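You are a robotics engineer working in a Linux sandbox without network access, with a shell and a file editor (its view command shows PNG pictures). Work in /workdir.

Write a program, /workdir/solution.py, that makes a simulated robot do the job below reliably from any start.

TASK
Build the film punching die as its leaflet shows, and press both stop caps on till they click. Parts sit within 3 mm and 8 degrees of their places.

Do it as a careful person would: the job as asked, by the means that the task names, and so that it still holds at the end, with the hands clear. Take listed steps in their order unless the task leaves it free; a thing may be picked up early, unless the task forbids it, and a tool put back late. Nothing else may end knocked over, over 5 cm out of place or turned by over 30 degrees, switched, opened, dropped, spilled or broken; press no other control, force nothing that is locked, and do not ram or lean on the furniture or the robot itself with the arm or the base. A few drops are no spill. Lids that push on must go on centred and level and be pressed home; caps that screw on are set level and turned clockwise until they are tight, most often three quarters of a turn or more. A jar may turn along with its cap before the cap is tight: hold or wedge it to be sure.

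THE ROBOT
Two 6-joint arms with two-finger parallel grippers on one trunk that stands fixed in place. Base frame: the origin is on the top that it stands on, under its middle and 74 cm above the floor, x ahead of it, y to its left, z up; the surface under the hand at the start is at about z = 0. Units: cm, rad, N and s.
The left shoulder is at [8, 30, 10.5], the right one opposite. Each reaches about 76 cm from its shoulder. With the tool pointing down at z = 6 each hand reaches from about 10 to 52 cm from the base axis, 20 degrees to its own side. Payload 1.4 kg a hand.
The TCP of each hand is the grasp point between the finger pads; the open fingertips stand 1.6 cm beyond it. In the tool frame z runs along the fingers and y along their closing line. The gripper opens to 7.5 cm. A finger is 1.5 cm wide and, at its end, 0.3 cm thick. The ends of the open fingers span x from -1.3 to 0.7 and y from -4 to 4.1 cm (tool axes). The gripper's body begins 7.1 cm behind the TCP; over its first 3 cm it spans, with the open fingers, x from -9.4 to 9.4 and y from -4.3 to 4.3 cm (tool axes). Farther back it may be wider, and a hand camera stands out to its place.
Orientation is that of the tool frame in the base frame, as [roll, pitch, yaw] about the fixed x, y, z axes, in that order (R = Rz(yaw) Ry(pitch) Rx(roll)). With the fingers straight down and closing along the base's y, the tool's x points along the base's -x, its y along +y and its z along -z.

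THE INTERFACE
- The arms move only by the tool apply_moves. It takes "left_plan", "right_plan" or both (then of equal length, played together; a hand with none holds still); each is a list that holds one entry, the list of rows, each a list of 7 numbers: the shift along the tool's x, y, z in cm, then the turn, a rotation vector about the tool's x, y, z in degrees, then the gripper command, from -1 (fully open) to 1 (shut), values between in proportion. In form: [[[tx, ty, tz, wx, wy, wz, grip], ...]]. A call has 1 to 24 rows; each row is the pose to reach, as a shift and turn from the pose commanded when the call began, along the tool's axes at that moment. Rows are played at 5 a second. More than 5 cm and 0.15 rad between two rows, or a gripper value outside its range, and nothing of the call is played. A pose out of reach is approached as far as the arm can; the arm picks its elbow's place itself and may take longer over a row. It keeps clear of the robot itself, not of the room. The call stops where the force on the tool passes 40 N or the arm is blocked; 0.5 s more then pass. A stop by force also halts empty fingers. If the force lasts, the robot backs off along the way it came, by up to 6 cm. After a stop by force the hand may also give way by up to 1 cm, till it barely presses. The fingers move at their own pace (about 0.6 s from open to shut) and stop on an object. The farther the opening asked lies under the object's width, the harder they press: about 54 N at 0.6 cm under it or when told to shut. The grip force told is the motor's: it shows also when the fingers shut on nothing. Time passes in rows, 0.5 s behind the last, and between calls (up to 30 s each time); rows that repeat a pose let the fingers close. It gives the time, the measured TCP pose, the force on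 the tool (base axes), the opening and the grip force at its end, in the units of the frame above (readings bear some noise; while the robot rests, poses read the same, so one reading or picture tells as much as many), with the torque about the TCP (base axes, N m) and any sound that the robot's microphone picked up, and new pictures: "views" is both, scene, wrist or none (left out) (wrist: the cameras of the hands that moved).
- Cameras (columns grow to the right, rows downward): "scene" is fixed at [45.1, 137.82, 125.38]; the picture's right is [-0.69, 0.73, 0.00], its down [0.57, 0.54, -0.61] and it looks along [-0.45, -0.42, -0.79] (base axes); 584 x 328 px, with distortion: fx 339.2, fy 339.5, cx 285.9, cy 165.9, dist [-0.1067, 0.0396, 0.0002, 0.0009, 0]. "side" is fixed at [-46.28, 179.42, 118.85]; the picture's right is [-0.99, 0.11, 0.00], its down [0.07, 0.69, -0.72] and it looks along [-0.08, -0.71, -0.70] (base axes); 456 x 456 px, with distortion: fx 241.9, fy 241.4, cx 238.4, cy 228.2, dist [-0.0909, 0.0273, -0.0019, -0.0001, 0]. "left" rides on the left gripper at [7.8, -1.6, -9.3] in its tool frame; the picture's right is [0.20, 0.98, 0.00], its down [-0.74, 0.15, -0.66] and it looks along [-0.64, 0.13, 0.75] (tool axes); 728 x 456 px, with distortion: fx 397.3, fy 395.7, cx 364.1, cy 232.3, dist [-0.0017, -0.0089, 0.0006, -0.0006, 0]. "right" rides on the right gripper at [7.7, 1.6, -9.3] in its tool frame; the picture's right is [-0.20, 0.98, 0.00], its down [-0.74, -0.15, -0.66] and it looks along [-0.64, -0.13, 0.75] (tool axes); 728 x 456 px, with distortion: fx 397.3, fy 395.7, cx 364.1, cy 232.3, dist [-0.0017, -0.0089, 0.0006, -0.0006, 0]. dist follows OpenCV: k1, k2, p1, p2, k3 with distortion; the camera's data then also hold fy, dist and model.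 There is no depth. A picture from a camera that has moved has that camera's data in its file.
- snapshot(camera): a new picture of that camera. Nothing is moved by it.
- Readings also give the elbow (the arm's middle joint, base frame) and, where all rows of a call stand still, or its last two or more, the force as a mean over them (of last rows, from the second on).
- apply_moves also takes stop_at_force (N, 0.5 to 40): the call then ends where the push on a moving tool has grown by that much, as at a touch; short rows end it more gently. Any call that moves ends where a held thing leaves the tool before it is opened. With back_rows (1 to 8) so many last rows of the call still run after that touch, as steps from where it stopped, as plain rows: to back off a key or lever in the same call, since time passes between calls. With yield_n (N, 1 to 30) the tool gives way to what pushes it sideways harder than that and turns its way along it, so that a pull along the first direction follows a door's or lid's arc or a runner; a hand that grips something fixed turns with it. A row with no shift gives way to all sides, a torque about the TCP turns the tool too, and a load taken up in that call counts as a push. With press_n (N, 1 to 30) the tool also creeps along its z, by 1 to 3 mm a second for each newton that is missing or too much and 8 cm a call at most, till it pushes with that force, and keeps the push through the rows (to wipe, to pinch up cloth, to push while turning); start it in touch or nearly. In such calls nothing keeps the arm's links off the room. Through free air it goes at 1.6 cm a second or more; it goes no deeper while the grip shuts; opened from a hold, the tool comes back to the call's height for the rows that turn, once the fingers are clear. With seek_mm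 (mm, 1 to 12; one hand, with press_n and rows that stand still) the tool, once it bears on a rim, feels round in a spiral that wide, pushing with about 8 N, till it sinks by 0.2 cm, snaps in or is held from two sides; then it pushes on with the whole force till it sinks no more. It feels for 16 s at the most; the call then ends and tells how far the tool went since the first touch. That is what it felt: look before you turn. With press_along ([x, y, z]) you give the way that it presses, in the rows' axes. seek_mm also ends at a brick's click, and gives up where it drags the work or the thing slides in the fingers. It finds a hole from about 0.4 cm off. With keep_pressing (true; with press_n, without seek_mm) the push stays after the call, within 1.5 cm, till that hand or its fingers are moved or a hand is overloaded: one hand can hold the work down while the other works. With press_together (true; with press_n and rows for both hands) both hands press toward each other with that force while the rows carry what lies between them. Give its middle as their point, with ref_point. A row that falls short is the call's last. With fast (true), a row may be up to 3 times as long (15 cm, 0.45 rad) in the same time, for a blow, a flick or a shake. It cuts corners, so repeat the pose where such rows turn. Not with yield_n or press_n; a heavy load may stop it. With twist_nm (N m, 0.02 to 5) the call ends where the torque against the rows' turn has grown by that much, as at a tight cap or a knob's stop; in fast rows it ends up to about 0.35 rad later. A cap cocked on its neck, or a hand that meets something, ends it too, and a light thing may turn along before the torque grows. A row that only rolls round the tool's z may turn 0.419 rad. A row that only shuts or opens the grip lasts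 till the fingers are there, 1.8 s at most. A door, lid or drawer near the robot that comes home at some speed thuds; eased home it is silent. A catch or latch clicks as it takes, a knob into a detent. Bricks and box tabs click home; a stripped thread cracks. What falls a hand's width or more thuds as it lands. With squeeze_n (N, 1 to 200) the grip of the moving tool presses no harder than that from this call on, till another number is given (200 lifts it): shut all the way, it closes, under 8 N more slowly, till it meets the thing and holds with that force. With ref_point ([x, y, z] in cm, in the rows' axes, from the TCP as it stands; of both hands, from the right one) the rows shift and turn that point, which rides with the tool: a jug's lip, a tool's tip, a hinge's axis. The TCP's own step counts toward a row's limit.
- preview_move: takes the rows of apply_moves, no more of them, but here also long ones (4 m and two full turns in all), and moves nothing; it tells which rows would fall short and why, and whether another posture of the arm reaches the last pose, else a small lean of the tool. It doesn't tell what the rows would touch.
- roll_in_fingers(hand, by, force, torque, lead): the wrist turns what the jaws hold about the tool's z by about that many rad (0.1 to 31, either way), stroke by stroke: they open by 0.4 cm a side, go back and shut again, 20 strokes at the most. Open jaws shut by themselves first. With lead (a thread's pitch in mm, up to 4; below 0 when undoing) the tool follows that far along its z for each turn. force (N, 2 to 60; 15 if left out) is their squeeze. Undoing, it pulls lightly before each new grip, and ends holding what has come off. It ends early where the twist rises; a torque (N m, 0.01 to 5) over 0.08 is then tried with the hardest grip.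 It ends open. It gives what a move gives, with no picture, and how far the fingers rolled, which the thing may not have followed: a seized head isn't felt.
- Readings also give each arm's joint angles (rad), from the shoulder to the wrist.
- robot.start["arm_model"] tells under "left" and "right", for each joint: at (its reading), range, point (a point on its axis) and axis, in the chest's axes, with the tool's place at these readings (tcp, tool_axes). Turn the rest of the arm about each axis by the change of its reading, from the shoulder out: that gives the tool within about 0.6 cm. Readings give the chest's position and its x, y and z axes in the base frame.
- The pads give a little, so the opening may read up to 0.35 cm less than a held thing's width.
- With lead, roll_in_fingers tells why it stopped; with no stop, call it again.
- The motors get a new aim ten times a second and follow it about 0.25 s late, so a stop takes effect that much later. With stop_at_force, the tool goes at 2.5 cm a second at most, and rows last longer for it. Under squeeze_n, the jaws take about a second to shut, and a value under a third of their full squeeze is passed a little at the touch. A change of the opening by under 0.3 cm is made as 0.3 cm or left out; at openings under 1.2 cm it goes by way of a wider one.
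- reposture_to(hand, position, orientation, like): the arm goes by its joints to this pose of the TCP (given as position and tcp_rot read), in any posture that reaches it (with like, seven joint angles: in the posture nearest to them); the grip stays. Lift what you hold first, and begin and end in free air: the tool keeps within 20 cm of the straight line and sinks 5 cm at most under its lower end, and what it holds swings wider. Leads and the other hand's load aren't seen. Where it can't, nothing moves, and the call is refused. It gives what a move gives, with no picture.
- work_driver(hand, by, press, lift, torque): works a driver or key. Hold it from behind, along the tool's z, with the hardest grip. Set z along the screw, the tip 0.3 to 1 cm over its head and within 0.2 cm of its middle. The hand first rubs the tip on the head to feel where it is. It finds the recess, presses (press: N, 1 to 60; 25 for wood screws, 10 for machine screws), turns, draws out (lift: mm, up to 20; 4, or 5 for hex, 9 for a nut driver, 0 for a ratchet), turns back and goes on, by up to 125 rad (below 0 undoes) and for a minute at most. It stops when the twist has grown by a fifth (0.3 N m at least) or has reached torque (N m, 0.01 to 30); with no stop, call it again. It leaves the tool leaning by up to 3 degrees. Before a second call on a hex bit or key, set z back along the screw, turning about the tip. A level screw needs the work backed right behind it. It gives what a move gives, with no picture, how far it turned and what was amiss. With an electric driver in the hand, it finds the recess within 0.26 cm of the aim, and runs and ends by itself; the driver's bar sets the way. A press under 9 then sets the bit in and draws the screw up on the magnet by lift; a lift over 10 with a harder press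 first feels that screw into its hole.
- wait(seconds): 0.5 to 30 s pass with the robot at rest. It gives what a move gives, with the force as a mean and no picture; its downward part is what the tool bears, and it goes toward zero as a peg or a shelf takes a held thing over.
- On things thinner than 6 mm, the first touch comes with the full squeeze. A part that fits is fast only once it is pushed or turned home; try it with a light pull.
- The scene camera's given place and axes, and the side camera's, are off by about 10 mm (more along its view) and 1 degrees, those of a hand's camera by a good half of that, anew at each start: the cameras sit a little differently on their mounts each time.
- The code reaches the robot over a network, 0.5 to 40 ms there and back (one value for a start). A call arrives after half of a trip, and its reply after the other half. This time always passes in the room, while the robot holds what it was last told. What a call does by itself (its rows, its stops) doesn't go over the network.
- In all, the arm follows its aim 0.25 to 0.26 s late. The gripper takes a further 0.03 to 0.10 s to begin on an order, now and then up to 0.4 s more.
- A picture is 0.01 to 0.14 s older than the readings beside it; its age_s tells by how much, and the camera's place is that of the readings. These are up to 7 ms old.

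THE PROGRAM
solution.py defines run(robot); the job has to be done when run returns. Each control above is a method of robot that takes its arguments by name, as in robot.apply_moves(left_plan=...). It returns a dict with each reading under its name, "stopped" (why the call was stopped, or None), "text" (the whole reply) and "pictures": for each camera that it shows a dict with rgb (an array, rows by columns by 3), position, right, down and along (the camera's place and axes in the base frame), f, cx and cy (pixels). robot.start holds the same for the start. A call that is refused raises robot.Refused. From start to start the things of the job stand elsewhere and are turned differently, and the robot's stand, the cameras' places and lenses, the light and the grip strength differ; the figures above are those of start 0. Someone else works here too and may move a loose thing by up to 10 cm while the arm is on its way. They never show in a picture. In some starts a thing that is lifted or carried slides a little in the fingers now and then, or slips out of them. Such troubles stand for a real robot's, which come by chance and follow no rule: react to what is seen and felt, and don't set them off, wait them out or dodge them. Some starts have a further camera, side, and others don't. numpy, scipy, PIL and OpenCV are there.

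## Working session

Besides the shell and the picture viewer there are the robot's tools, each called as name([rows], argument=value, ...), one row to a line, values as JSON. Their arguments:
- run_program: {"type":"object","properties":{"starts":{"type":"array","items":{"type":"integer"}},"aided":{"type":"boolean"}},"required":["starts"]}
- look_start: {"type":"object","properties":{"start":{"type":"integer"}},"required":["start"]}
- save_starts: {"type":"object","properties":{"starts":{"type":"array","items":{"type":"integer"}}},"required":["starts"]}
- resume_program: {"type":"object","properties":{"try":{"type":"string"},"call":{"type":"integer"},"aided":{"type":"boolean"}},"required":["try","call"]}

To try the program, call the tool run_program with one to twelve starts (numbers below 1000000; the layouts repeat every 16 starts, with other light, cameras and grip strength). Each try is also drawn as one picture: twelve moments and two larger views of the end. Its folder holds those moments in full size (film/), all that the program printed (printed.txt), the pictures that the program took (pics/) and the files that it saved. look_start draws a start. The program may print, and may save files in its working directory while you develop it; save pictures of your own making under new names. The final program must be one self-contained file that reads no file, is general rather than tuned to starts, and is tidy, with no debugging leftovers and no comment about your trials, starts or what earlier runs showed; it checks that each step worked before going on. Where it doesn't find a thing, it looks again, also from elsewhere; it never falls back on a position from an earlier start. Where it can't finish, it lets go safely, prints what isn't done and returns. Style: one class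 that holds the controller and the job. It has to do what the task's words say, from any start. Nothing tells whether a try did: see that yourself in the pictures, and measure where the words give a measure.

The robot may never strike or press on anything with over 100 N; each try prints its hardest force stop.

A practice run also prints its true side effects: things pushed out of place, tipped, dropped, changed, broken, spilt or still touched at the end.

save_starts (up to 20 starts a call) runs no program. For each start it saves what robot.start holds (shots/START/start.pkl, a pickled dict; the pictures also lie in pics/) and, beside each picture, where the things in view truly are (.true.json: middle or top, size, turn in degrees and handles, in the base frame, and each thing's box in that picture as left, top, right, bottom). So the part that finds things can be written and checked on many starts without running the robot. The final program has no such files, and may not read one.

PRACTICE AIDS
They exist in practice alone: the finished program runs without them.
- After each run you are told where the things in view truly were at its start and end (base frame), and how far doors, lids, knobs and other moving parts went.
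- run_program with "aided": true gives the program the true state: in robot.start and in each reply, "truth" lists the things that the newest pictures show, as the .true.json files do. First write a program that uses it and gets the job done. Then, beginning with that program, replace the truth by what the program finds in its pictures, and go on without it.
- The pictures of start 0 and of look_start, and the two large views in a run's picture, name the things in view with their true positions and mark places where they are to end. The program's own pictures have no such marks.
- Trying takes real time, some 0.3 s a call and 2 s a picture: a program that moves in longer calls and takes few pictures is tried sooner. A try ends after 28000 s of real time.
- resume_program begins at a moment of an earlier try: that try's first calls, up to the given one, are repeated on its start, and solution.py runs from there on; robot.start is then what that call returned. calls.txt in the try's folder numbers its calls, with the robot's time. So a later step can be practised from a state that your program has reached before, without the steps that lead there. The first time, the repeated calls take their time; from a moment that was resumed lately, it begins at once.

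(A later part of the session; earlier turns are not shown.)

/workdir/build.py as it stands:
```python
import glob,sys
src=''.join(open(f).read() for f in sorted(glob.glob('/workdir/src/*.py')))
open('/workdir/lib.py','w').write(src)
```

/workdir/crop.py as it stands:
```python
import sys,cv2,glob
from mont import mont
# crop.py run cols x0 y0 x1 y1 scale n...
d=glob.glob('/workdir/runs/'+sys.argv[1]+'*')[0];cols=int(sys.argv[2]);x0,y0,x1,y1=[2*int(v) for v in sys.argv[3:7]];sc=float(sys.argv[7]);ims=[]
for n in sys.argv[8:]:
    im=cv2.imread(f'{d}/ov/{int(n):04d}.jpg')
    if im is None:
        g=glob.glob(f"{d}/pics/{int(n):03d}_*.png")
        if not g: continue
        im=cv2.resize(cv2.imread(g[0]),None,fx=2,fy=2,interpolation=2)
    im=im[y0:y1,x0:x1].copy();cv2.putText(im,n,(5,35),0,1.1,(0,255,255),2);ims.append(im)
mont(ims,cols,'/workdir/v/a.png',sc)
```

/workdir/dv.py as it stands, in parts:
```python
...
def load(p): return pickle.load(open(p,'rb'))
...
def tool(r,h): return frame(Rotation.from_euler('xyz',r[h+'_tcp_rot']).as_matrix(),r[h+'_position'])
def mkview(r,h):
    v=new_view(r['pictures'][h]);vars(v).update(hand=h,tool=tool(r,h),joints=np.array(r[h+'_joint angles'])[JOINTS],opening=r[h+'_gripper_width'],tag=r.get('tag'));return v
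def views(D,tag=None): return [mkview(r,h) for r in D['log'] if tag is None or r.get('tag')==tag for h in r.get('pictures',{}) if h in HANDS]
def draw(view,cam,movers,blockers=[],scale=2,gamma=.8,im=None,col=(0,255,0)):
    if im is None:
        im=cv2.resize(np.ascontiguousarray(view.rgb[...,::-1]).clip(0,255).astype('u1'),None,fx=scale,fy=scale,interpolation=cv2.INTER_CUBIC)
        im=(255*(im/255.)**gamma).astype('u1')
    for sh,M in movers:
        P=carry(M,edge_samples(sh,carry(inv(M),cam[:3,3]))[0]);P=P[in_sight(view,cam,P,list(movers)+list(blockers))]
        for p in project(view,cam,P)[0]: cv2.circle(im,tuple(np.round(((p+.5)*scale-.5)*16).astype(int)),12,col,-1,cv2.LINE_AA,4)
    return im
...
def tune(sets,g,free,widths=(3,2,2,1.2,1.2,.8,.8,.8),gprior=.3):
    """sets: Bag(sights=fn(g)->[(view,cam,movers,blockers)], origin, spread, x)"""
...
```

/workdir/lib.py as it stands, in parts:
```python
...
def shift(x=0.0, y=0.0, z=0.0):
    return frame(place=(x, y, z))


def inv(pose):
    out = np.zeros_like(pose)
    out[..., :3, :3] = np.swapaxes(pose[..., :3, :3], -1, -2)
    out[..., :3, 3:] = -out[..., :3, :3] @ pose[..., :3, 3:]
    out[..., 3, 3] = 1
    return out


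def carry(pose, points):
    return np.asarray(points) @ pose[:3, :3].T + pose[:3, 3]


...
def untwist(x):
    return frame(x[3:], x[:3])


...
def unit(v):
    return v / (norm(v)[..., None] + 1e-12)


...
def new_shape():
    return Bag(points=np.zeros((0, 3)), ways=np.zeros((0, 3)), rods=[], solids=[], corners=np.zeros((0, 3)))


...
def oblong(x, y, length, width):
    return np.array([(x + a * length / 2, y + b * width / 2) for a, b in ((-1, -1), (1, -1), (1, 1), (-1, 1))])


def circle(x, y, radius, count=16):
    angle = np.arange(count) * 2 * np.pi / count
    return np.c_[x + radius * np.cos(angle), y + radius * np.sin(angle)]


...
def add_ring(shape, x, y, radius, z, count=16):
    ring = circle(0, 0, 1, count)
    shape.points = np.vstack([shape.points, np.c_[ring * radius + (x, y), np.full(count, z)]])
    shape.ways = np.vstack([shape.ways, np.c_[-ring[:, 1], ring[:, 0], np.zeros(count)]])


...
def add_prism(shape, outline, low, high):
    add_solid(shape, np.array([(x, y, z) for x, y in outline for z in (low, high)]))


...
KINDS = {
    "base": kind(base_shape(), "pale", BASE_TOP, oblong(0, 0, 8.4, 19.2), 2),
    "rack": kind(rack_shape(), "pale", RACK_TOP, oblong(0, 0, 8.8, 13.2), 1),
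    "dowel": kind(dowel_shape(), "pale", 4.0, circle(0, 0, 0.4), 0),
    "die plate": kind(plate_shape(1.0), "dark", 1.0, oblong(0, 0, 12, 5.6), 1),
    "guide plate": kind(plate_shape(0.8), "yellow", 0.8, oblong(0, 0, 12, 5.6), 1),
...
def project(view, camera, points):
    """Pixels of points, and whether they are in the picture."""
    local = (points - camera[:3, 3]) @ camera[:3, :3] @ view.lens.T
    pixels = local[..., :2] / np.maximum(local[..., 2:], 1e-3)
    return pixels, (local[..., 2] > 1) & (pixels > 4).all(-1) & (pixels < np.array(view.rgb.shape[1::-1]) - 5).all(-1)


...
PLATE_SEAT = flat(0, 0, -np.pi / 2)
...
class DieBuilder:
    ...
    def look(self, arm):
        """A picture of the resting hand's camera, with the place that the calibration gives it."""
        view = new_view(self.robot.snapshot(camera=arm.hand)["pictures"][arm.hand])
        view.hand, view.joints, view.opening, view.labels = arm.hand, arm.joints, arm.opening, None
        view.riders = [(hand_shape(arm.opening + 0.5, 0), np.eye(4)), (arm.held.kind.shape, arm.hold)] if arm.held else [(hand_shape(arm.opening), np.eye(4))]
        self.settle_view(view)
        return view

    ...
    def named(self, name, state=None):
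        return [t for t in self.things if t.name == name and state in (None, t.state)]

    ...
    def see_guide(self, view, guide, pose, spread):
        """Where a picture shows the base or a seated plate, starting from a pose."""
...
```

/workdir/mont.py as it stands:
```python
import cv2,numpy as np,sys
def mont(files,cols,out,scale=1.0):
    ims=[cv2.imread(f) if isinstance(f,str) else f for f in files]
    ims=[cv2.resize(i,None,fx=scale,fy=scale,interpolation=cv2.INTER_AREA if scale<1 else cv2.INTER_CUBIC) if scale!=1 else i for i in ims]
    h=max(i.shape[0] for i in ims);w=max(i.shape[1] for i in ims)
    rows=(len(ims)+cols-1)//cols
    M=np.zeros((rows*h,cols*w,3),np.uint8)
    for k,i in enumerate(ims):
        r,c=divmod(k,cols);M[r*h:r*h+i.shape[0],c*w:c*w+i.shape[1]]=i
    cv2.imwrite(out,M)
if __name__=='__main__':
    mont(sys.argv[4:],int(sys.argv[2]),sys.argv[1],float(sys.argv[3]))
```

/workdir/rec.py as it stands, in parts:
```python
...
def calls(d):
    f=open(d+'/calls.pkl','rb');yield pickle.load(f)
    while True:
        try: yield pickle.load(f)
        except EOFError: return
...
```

View /workdir/v/a.png

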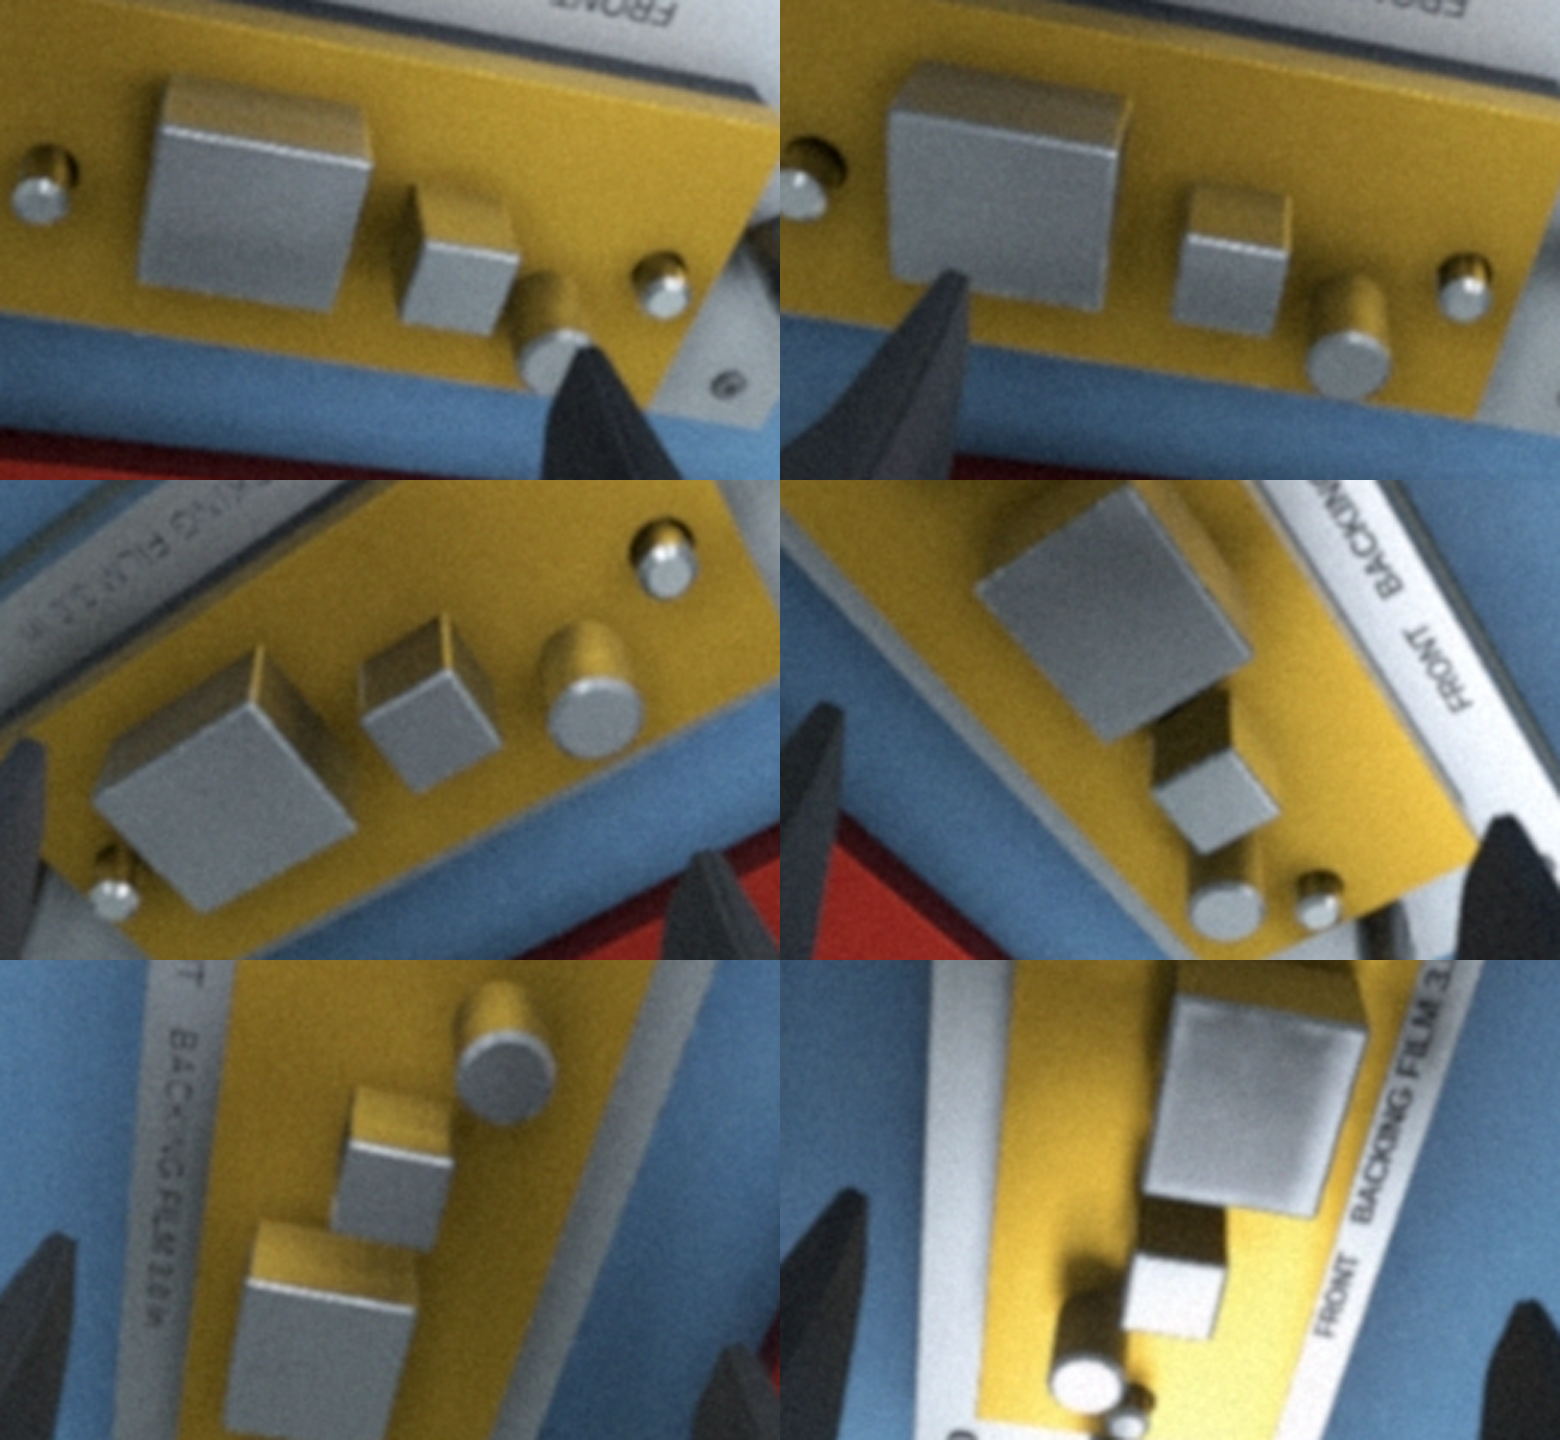

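```bash
cd /workdir; cat > t2.py <<'E'
from dv import *
V=load('runs/018_start2/around.pkl');n,B=load('runs/018_start2/ck_end.pkl')
for t in B.things: t.kind=KINDS[t.name]
base=B.named('base')[0].pose;G=B.named('guide plate')[0]
g=dict(wx=1.95,wy=-.7,wl=3.,ww=2.6,wz=1.75,sx=-1.3,sy=-.2,sl=1.5,sw=1.5,sz=1.75,px=-3.3,py=.9,pr=.65,pz=1.72,L=12.,W=5.6,dz=.8,dr=.28)
def shp(g):
    s=new_shape();add_prism(s,oblong(0,0,g['L'],g['W']),-.8,0)
    o=oblong(0,0,g['L'],g['W'])
    for a,b in zip(o,np.roll(o,-1,0)):
        t=np.linspace(.05,.95,25)[:,None];s.points=np.vstack([s.points,np.c_[a+t*(b-a),np.zeros(25)]]);s.ways=np.vstack([s.ways,np.tile(np.r_[unit(b-a),0],(25,1))])
    for p in 'ws':
        o=oblong(g[p+'x'],g[p+'y'],g[p+'l'],g[p+'w']);add_prism(s,o,0,g[p+'z'])
        for a,b in zip(o,np.roll(o,-1,0)):
            t=np.linspace(.1,.9,12)[:,None];s.points=np.vstack([s.points,np.c_[a+t*(b-a),np.full(12,g[p+'z'])]]);s.ways=np.vstack([s.ways,np.tile(np.r_[unit(b-a),0],(12,1))])
    add_ring(s,g['px'],g['py'],g['pr'],g['pz'],40);add_prism(s,circle(g['px'],g['py'],g['pr']),0,g['pz'])
    return s
sets=[]
for v in V:
    P=B.see_guide(v,G,G.pose,.3).pose;P0=P@shift(z=.8)
    sets.append(Bag(sights=lambda g,v=v,P0=P0:[(v,v.camera,[(shp(g),P0),(KINDS['base'].shape,P0@shift(z=-4)@inv(PLATE_SEAT))],[(s,v.tool@p) for s,p in v.riders])],origin=P0,spread=np.array([.3,.3,.3,.02,.02,.02]),x=np.zeros(6)))
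tune(sets,g,[k for k in g if k not in('L','W','dz','dr')])
ims=[]
for v,S in zip(V,sets):
    print(S.x,S.share);mv=S.origin@untwist(S.x)@inv(S.origin);s=S.sights(g)[0]
    im=draw(v,v.camera,[(a,mv@b) for a,b in s[2]],s[3],scale=4)
    c=project(v,v.camera,carry(base,[[0,0.5,4.5]]))[0][0].astype(int)*4
    ims.append(im[max(0,c[1]-240):c[1]+240,max(0,c[0]-390):c[0]+390])
mont(ims,2,'v/a.png',1)
E
python3 t2.py
```

```text
median miss 0.2732609212398529 {'wx': (1.953, 0.003), 'wy': (-0.695, 0.004), 'wl': (2.991, 0.005), 'ww': (2.588, 0.005), 'wz': (1.811, 0.006), 'sx': (-1.3, 0.004), 'sy': (-0.19, 0.004), 'sl': (1.474, 0.005), 'sw': (1.473, 0.005), 'sz': (1.831, 0.006), 'px': (-3.291, 0.004), 'py': (0.916, 0.005), 'pr': (0.64, 0.002), 'pz': (1.725, 0.007)}
[ 0.05  0.   -0.   -0.01  0.    0.  ] 0.7684291809878778
[ 0.03 -0.01  0.02 -0.01  0.   -0.  ] 0.7761805097232929
[ 0.02  0.01 -0.03  0.   -0.01 -0.  ] 0.8187005781629494
[ 0.   -0.    0.01  0.01 -0.01 -0.  ] 0.8346327358820648
[ 0.01  0.    0.01  0.   -0.    0.  ] 0.8552471172390986
[-0.01 -0.01 -0.04 -0.   -0.    0.  ] 0.7664994419621093
```

View /workdir/v/a.png

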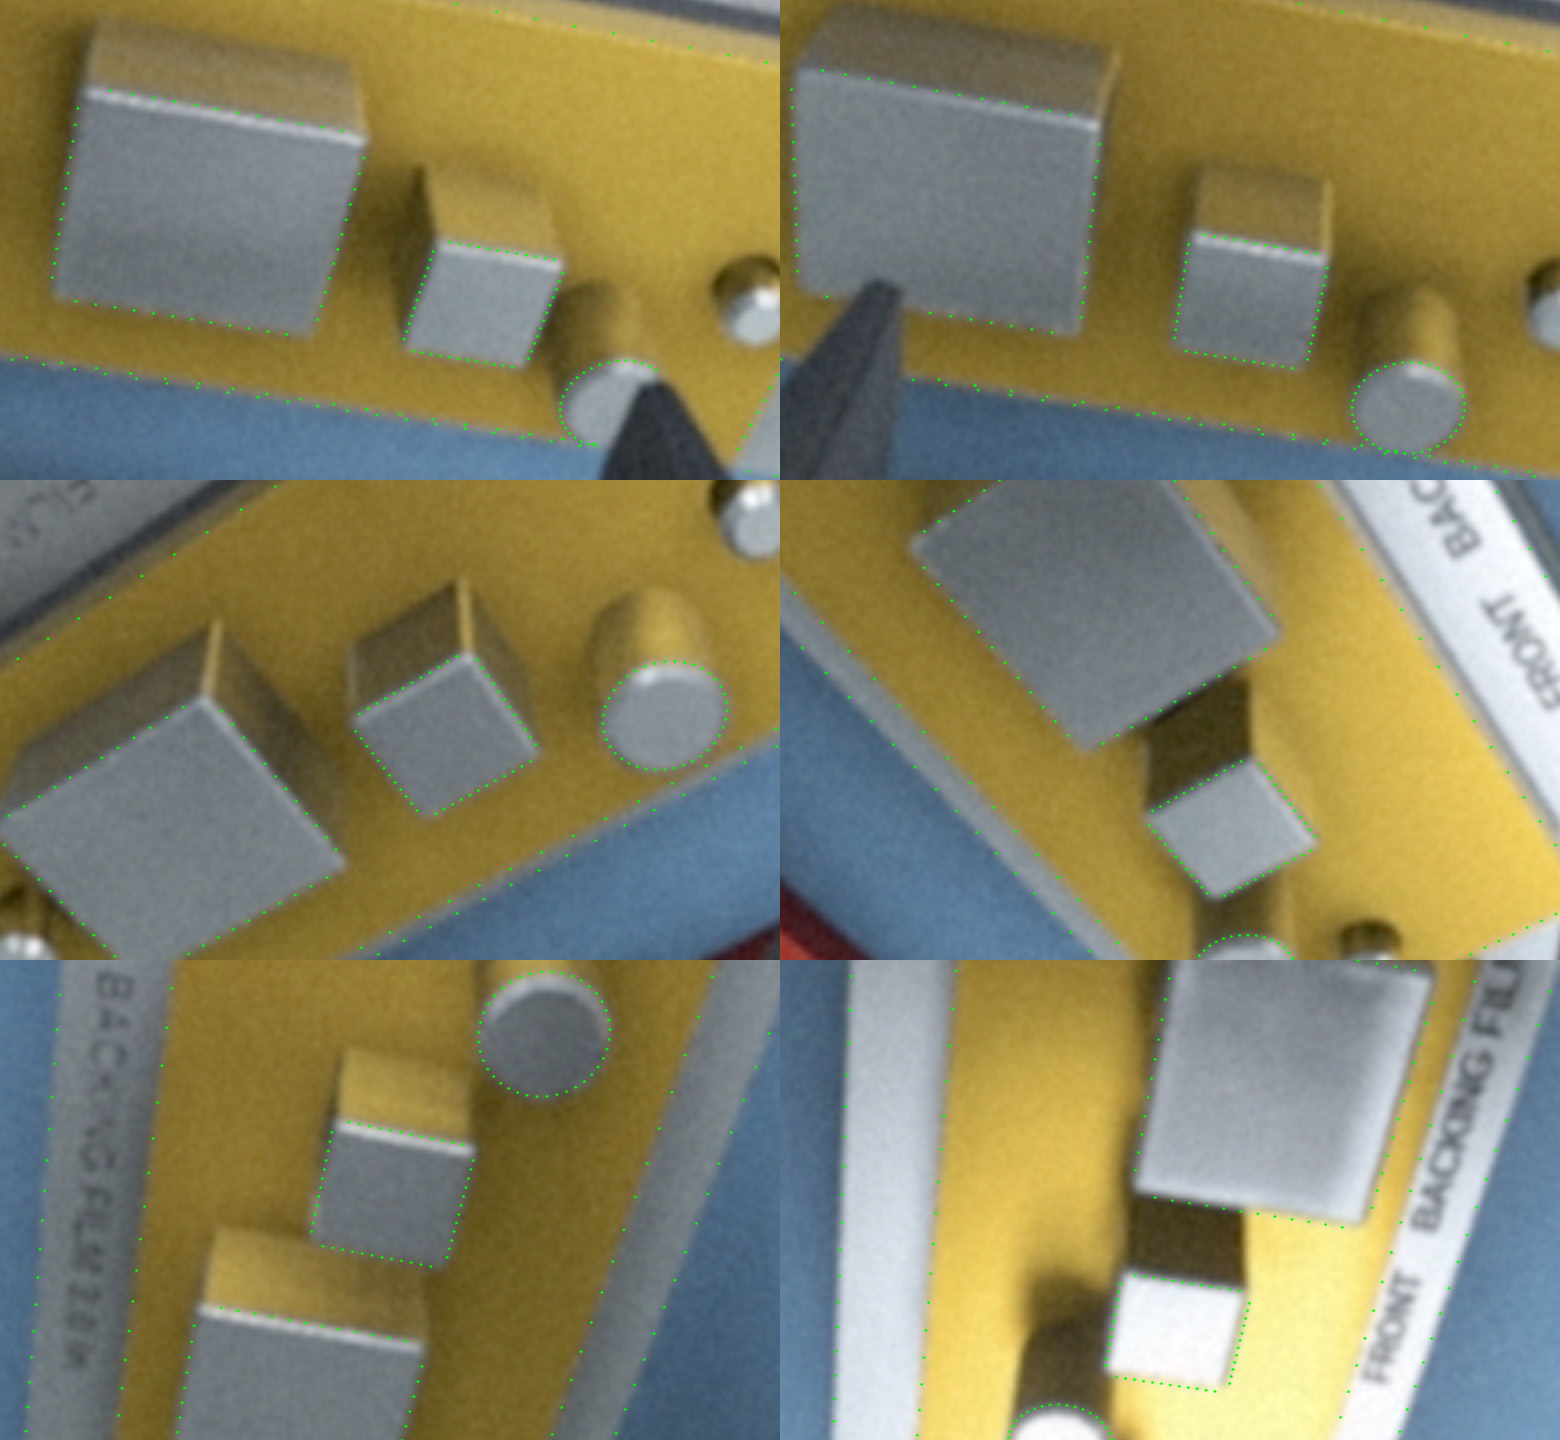

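```bash
cd /workdir; python3 crop.py 018 4 250 120 480 330 0.85 216 218 220 228 230 232 247 267 289 291 293 303 307 323 340 342
```

```text
[ WARN:0@0.010] global loadsave.cpp:275 findDecoder imread_('/workdir/runs/018_start2/ov/0216.jpg'): can't open/read file: check file path/integrity
[ WARN:0@0.010] global loadsave.cpp:275 findDecoder imread_('/workdir/runs/018_start2/ov/0218.jpg'): can't open/read file: check file path/integrity
[ WARN:0@0.010] global loadsave.cpp:275 findDecoder imread_('/workdir/runs/018_start2/ov/0220.jpg'): can't open/read file: check file path/integrity
[ WARN:0@0.037] global loadsave.cpp:275 findDecoder imread_('/workdir/runs/018_start2/ov/0289.jpg'): can't open/read file: check file path/integrity
[ WARN:0@0.043] global loadsave.cpp:275 findDecoder imread_('/workdir/runs/018_start2/ov/0293.jpg'): can't open/read file: check file path/integrity
```

View /workdir/v/a.png

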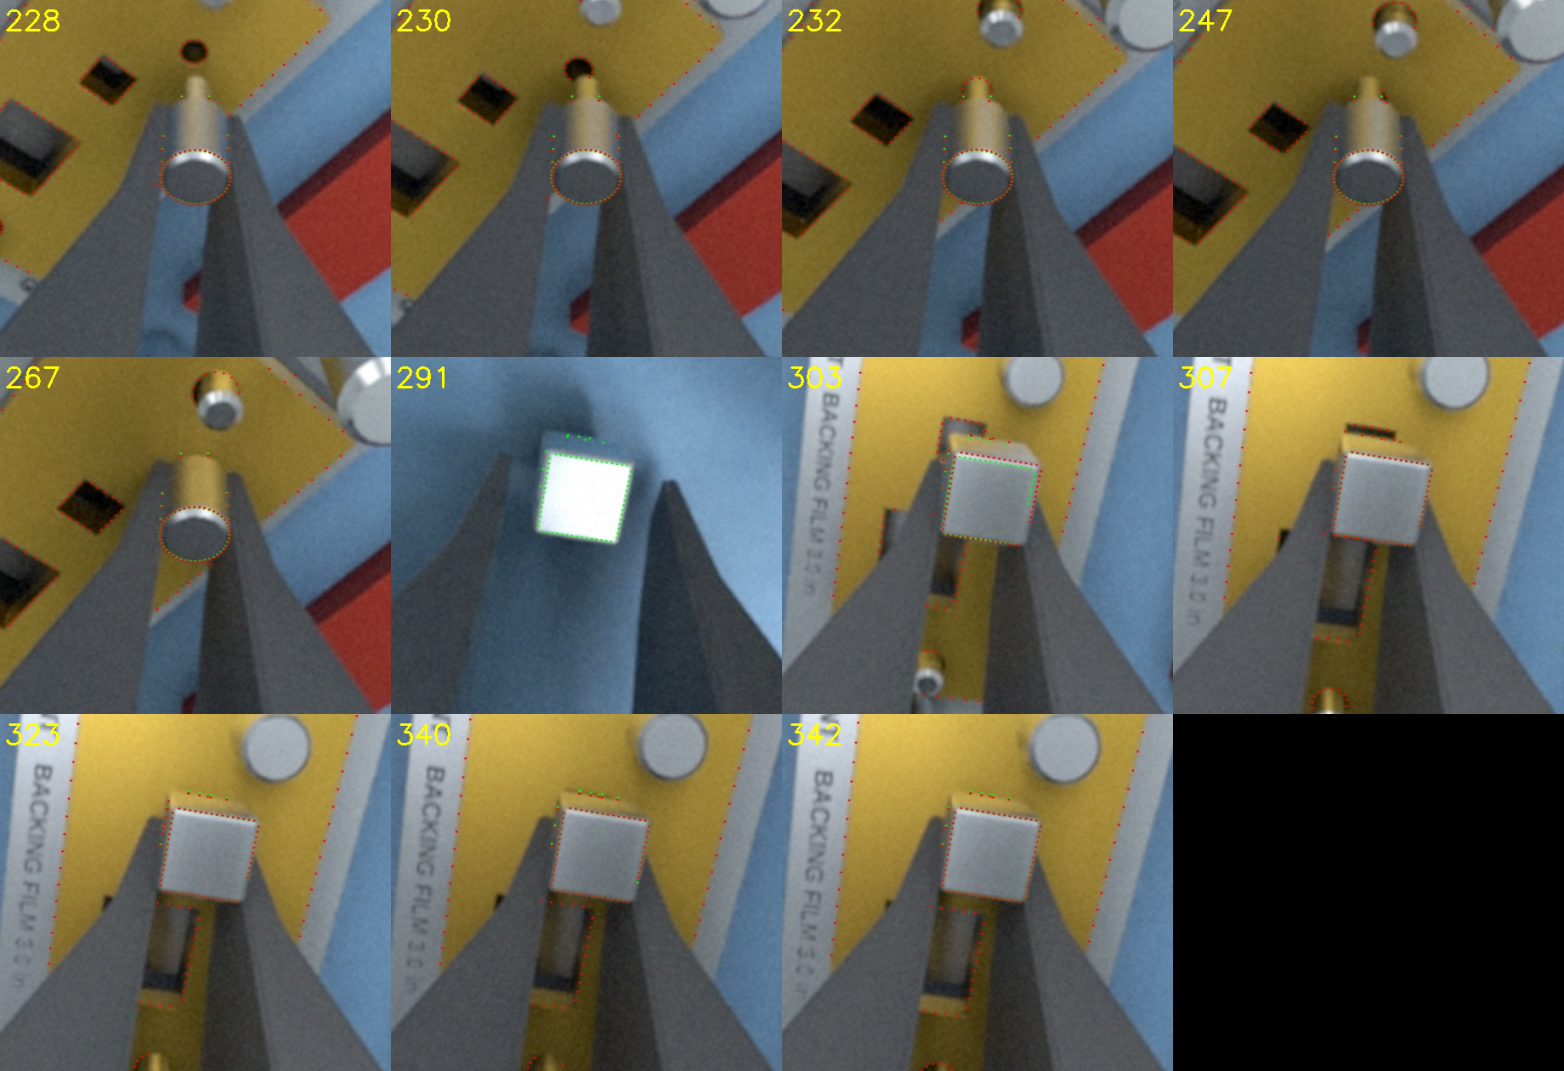

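```bash
cd /workdir; grep -v '^\[[0-9]*\]    fit' runs/016_start2/log.txt | cut -c1-170 | head -70; echo; grep -v '^\[[0-9]*\]    fit' runs/017_start2/log.txt | cut -c1-170 | head -100
```

```text
[42] STEP dowel left 1.9406852026287378 None
[52] width 0.65
[59]  part off (-0.08 0.27 2.93|0.3 -0.0 0.1) F [ 0.3 -0.6  1.3] hold (-0.05 0.01 -0.07|-0.1 0.5 0.0)
[61]  part off (-0.07 0.03 2.12|0.0 -0.1 0.2) F [-0.3 -0.3  0.7] hold (-0.05 0.01 -0.07|-0.1 0.6 0.0)
[63]  part off (-0.08 0.01 1.89|0.1 0.0 0.2) F [1.3 1.  0.1] hold (-0.05 0.01 -0.07|-0.2 0.6 0.0)
[65]  part off (0.03 -0.09 1.82|-0.1 0.1 -0.2) F [ 2.  -0.1  0.5] hold (-0.05 0.01 -0.07|-0.2 0.7 0.0)
[67]  part off (0.06 -0.02 1.41|0.2 -0.2 -0.2) F [ 0.1 -1.1  2.4] hold (-0.07 -0.00 -0.07|-0.1 0.3 0.0)
[68]    >> the left tool went since the first touch: [-0.03, 0.01, -1.0]
[68]    >> stopped in row 3 (left hand): it sank and bears again, or is held from two sides; the commanded pose is now the measured one
[69]  part off (0.03 -0.01 0.20|0.7 -0.4 -0.3) F [-0.4 -0.3  0.7] hold (-0.07 -0.00 -0.07|-0.1 0.3 0.0)
[71]  part off (0.03 -0.01 0.20|0.7 -0.4 -0.0) F [-2.2 -0.5  3. ] hold (-0.07 -0.00 -0.07|-0.1 0.3 0.0)
[73]  part off (0.02 -0.02 0.19|-0.3 -0.1 0.1) F [-2.1 -0.1  4.7] hold (-0.07 -0.00 -0.07|-0.1 0.3 0.0)
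[78] CHECKPOINT 0
[80] STEP dowel left 2.192351240437522 None
[89] width 0.68
[96]  part off (0.27 -0.29 3.00|-0.3 -0.6 -0.0) F [-0.5 -1.1  1.1] hold (-0.17 -0.03 0.04|0.2 -0.2 0.0)
[98]  part off (0.01 -0.08 2.22|-0.1 -0.2 -0.0) F [ 3.8 -2.2  1.1] hold (-0.17 -0.04 0.04|0.3 -0.2 0.0)
[100]  part off (-0.05 0.08 1.85|-0.0 -0.2 0.0) F [ 0.2 -0.5  1.3] hold (-0.18 -0.01 0.04|0.3 -0.4 0.0)
[102]  part off (-0.08 0.11 1.70|0.4 0.3 0.0) F [-1.3 -1.4 -0.8] hold (-0.18 -0.00 0.05|0.2 -0.5 0.0)
[104]  part off (0.07 -0.03 1.36|-0.1 0.0 0.0) F [ 0.  -0.8  1.8] hold (-0.17 -0.01 0.05|0.3 -0.3 0.0)
[106]  part off (0.11 -0.07 0.85|-0.6 -0.4 0.0) F [ 0.3 -0.6 10.5] hold (-0.18 -0.03 0.05|0.4 -0.4 0.0)
[108]  part off (0.08 -0.07 0.31|-0.9 -0.2 -0.0) F [-0.5  0.7 13.4] hold (-0.17 -0.01 0.05|0.4 -0.2 0.0)
[113] CHECKPOINT 1
[115] STEP die plate left 2.925139404503991 None
[126] width 5.59
[134]  part off (0.04 -0.02 3.75|0.7 -0.5 0.3) F [ 0.4  0.5 -3.6] hold (-0.02 0.04 0.18|0.1 0.0 -0.2)
[136]  part off (0.02 -0.02 2.93|0.3 -0.2 0.0) F [-0.5  0.9 -4.4] hold (-0.01 0.04 0.19|0.1 -0.1 -0.2)
[138]  part off (0.01 -0.01 2.69|-0.1 0.0 -0.0) F [ 0.1  1.1 -5. ] hold (-0.01 0.04 0.19|0.0 -0.1 -0.2)
[140]  part off (0.02 -0.01 2.70|-0.1 0.0 0.0) F [-0.8  0.4 -3.5] hold (-0.02 0.04 0.19|0.0 -0.1 -0.2)
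[142]  part off (-0.01 -0.01 1.96|-0.3 0.4 -0.1) F [ 0.   0.1 -3.3] hold (-0.02 0.04 0.20|0.1 -0.0 -0.1)
[144]  part off (0.03 0.04 0.02|-0.3 0.2 -0.2) F [-0.7  0.7 -1.2] hold (-0.01 0.05 0.19|0.2 -0.1 -0.2)
[146]  part off (0.04 0.05 0.00|-0.1 0.1 -0.2) F [ 1.1 -1.  -0.4] hold (-0.01 0.05 0.19|0.2 -0.2 -0.2)
[151] CHECKPOINT 2
[153] STEP guide plate left 2.008791286999409 None
[164] width 5.59
[171]  part off (0.03 0.04 2.75|0.4 -0.3 0.3) F [-0.5  0.1 -3.3] hold (-0.01 0.04 0.19|-0.2 0.1 -0.1)
[173]  part off (-0.03 -0.00 2.02|0.3 0.0 0.2) F [-0.3  0.5 -2.7] hold (-0.01 0.04 0.19|-0.2 0.1 -0.1)
[175]  part off (-0.12 0.05 1.56|-0.3 -1.1 -0.5) F [-0.3 -0.3 -1.1] hold (0.10 0.06 0.23|-0.3 -1.2 0.3)
[177]  part off (-0.21 0.02 1.58|0.2 -0.2 -0.2) F [-1.6  2.  -4.5] hold (0.21 0.06 0.21|-0.6 -1.5 0.4)
[179]  part off (-0.07 -0.01 1.07|-0.4 -0.3 -0.2) F [ 1.   1.8 -2.6] hold (0.18 0.03 0.32|-0.3 -2.2 0.4)
[181]  part off (0.04 -0.00 0.04|0.1 0.4 0.3) F [0.4 0.9 1.5] hold (0.05 0.03 0.49|-0.3 -2.0 0.1)
[183]  part off (0.04 -0.00 0.01|0.0 0.3 0.3) F [0.7 1.3 2.6] hold (0.04 0.03 0.51|-0.2 -2.1 0.1)
[188] CHECKPOINT 3

[192]    >> stopped in row 5 (left hand): the force on the tool passed its limit at 45 N (the readings are from after the stop); the commanded pose is now the measured on
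[193] tip [-3.84  6.42  4.11] [-0.6  0.5  2.7]
[195] tip [-3.87  5.46  1.75] [-3.  -5.9 23.6]
[196]    >> stopped in row 4 (left hand): the force on the tool passed its limit at 44 N (the readings are from after the stop); the commanded pose is now the measured on
[197] tip [-4.72  4.96  1.84] [-0.4 -0.7  2.9]
[199] tip [-4.01  5.43  1.56] [-3.  -5.8 25.2]
[204] STEP pilot punch left 2.2668962681754277
[207] pick failed
[222] STEP square punch left 4.239709664626257
[232] width 1.43
[240]  part off (0.15 0.26 2.82|0.2 3.4 -0.0) F [-2.1 -0.6  1.2] hold (-0.17 0.17 0.20|-0.1 4.0 -0.1)
[242]  part off (0.10 0.23 2.08|0.3 0.9 0.1) F [ 0.9 -0.1 -1. ] hold (-0.22 0.18 0.25|-0.2 4.5 -0.2)
[244]  part off (-0.08 0.13 1.99|0.4 0.3 0.4) F [ 1.9 -0.2  0. ] hold (-0.24 0.18 0.27|-0.3 5.3 -0.4)
[246]  part off (0.09 0.01 1.34|-0.2 -0.2 0.2) F [-0.6  0.   1.1] hold (-0.26 0.18 0.30|-0.2 5.6 -0.6)
[248]  part off (0.07 0.03 0.96|0.1 -0.5 0.3) F [ 4.3 -0.2  8.1] hold (-0.27 0.19 0.31|-0.3 5.4 -0.7)
[250]  part off (0.05 0.02 0.95|0.2 -0.8 0.4) F [3.7 0.3 9.4] hold (-0.28 0.19 0.32|-0.3 5.3 -0.8)
[257] CHECKPOINT 5
[259] STEP window punch left 2.331284649641374
[262] pick failed
[267] STEP spring left 3.5809506207888093
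[279] width 2.03
[287]  part off (0.01 0.01 7.48|0.6 -0.2 0.1) F [ 0.7 -0.5  1. ] hold (0.08 0.05 -0.21|0.3 -1.4 0.0)
[289]  part off (-0.01 0.04 6.95|0.0 0.1 0.1) F [ 0.5 -0.7  0.6] hold (0.07 0.05 -0.20|0.3 -1.4 0.0)
[291]  part off (0.02 0.07 6.63|0.3 0.0 0.1) F [-0.4  0.   0.3] hold (0.11 0.04 -0.23|0.4 -1.6 0.0)
[293]  part off (-0.03 -0.00 5.73|0.5 -0.2 -0.0) F [-0.1 -1.2  1. ] hold (0.10 0.05 -0.22|0.3 -2.2 0.0)
[295]  part off (-0.01 -0.13 0.18|-0.5 -0.1 -0.2) F [-0.2  0.3  3.6] hold (0.11 0.05 -0.19|0.4 -2.6 0.0)
[297]  part off (-0.02 -0.09 0.10|0.3 -0.2 -0.4) F [-0.8 -1.4  9.3] hold (0.02 0.07 -0.18|0.3 -3.5 0.0)
[304] CHECKPOINT 7
[306] STEP spring left 4.036396880171331
[318] width 2.03
[326]  part off (-0.13 0.21 7.40|0.2 0.4 0.2) F [0.8 0.5 0.1] hold (-0.12 0.09 0.06|0.1 -1.1 -0.0)
[328]  part off (0.11 -0.03 6.56|-2.7 1.5 -0.2) F [ 3.  -0.7  0.9] hold (-0.40 0.11 0.30|0.0 1.9 -0.0)
[330]  part off (0.09 -0.07 6.48|-0.7 0.5 -0.2) F [1.8 0.2 0.7] hold (-0.46 0.10 0.33|-0.2 2.4 -0.0)
[332]  part off (0.18 0.02 5.97|0.3 0.1 0.0) F [ 2.1 -0.3  2.2] hold (-0.47 0.10 0.35|-0.3 2.5 -0.0)
[334]  part off (0.03 0.31 0.15|1.1 0.1 -0.0) F [-0.3 -0.7  1. ] hold (-0.48 0.09 0.39|-0.3 1.9 -0.0)
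[336]  part off (0.07 0.36 -0.20|0.5 0.6 -0.1) F [ 1.8 -1.1  9.6] hold (-0.50 0.10 0.38|-0.5 2.9 -0.0)
[343] CHECKPOINT 8
[345] STEP top plate left 2.121642155736555
[357] width 4.76
[365]  part off (-0.09 0.02 3.60|-0.1 -0.1 -0.0) F [ 1.7  0.3 -1.6] hold (-0.13 0.05 0.17|0.0 -0.5 -0.2)
[367]  part off (0.09 -0.04 3.08|-0.1 -0.1 -0.1) F [ 0.9  1.4 -1.5] hold (-0.14 0.05 0.17|0.1 -0.5 -0.2)
[369]  part off (0.09 0.06 2.80|0.1 -0.1 -0.1) F [-3.6  0.8 -3.9] hold (-0.13 0.05 0.17|0.1 -0.5 -0.2)
[371]  part off (0.13 0.12 2.26|0.3 -0.1 0.1) F [0.5 0.2 0.1] hold (-0.14 0.05 0.18|0.1 -0.5 -0.2)
[372]    >> the left tool went since the first touch: [-0.06, 0.07, -2.39]
[372]    >> stopped in row 3 (left hand): it sank and bears again, or is held from two sides; the commanded pose is now the measured one
[373]  part off (0.03 0.03 -0.05|-0.5 0.2 -0.1) F [-1.7 -0.4 -1.5] hold (-0.12 0.05 0.17|0.0 -0.1 -0.1)
[375]  part off (0.03 0.03 -0.06|-0.3 0.3 -0.1) F [-1.2  1.5  8.1] hold (-0.10 0.05 0.17|0.0 -0.1 -0.1)
[382] CHECKPOINT 9
[384] STEP cap left 2.4153884701823465
[396] width 1.9
[404]  part off (0.10 0.09 2.24|-0.3 0.8 -0.2) F [ 2.8 -0.1  2.8] hold (-0.13 0.10 0.17|-0.0 0.4 -0.0)
[406]  part off (-0.08 0.07 1.89|-0.4 0.4 0.4) F [-2.9  1.  -0.4] hold (-0.13 0.09 0.17|-0.0 0.5 -0.0)
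[408]  part off (0.01 -0.07 1.72|-0.2 0.4 -0.0) F [0.2 0.4 0.9] hold (-0.15 0.10 0.18|-0.0 0.9 -0.0)
[410]  part off (0.01 -0.13 0.98|-0.1 0.1 -0.0) F [1.6 2.  2.9] hold (-0.17 0.10 0.19|-0.1 1.3 -0.0)
[412]  part off (0.01 -0.14 0.96|-0.7 -0.7 0.0) F [ 1.   0.6 10.5] hold (-0.17 0.09 0.19|-0.1 1.5 -0.0)
[414]  part off (-0.03 -0.15 1.00|-0.6 -0.9 0.0) F [ 1.1  0.2 11.4] hold (-0.16 0.10 0.19|-0.1 1.4 -0.0)
[416]  part off (-0.50 0.12 -0.42|-0.4 0.2 -0.4) F [ 0.1  0.6 26.8] hold (-0.16 0.10 0.19|-0.1 1.4 -0.0)
[423] CHECKPOINT 10
[425] STEP cap left 3.330693864580443
[437] width 1.92
[445]  part off (0.17 0.07 2.19|0.6 -0.3 0.2) F [ 1.8  0.4 -0.5] hold (0.17 0.07 0.11|0.1 1.0 0.0)
[447]  part off (-0.00 0.10 1.99|0.1 -0.1 0.1) F [0.5 0.1 0.5] hold (0.14 0.08 0.13|0.2 1.0 0.0)
[449]  part off (0.08 -0.10 1.75|-0.7 -0.2 -0.2) F [-0.3  0.9  1. ] hold (0.15 0.09 0.12|0.3 1.0 0.0)
[451]  part off (0.02 -0.10 0.98|0.1 0.6 -0.1) F [1.7 1.3 1.8] hold (0.15 0.08 0.11|0.3 1.5 0.0)
[453]  part off (0.03 -0.01 -0.01|0.2 -0.1 0.2) F [1.3 1.4 2.7] hold (0.18 0.07 0.08|0.4 1.4 0.0)
[455]  part off (0.03 -0.02 -0.03|0.0 -0.5 0.2) F [ 4.1  0.8 10.1] hold (0.19 0.07 0.08|0.4 1.1 0.0)
[456]    >> heard: snap
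[457]  part off (0.17 -0.06 -0.25|-0.4 -0.7 0.2) F [ 1.9  1.1 29.2] hold (0.15 0.07 0.04|0.3 1.6 0.0)
[464] CHECKPOINT 11
```

```bash
cd /workdir; cat > t2.py <<'E'
from dv import *
from rec import calls
it=calls('runs/018_start2');next(it);P={}
for n,(name,k,r) in enumerate(it,189):
    if name=='snapshot': P[n]=r['pictures']['left']['rgb']
print(list(P))
ims=[]
for n in list(P):
    if n in (222,226,228,234,295,296,301,303,312,363,364,369,371,378,382,387):
        im=cv2.resize(P[n][130:270,290:440,::-1].copy(),None,fx=3.4,fy=3.4,interpolation=cv2.INTER_CUBIC);im=(255*(im/255.)**.8).astype('u1');cv2.putText(im,str(n),(5,30),0,1,(0,255,255),2);ims.append(im)
mont(ims,4,'v/a.png',.8)
E
python3 t2.py
```

```text
[191, 193, 195, 197, 202, 204, 206, 208, 215, 217, 219, 222, 227, 228, 230, 232, 234, 236, 238, 240, 243, 245, 247, 249, 252, 254, 256, 258, 261, 263, 265, 267, 271, 286, 288, 291, 295, 302, 303, 305, 307, 309, 312, 314, 316, 319, 321, 323, 325, 328, 330, 332, 334, 336, 338, 340, 342, 346, 355, 357, 359, 363, 370, 371, 373, 375, 378, 380, 382, 384, 387, 389, 391, 393, 396, 398, 400, 402, 405, 407, 409, 411, 413, 417, 423, 425, 427, 429, 432, 435]
```

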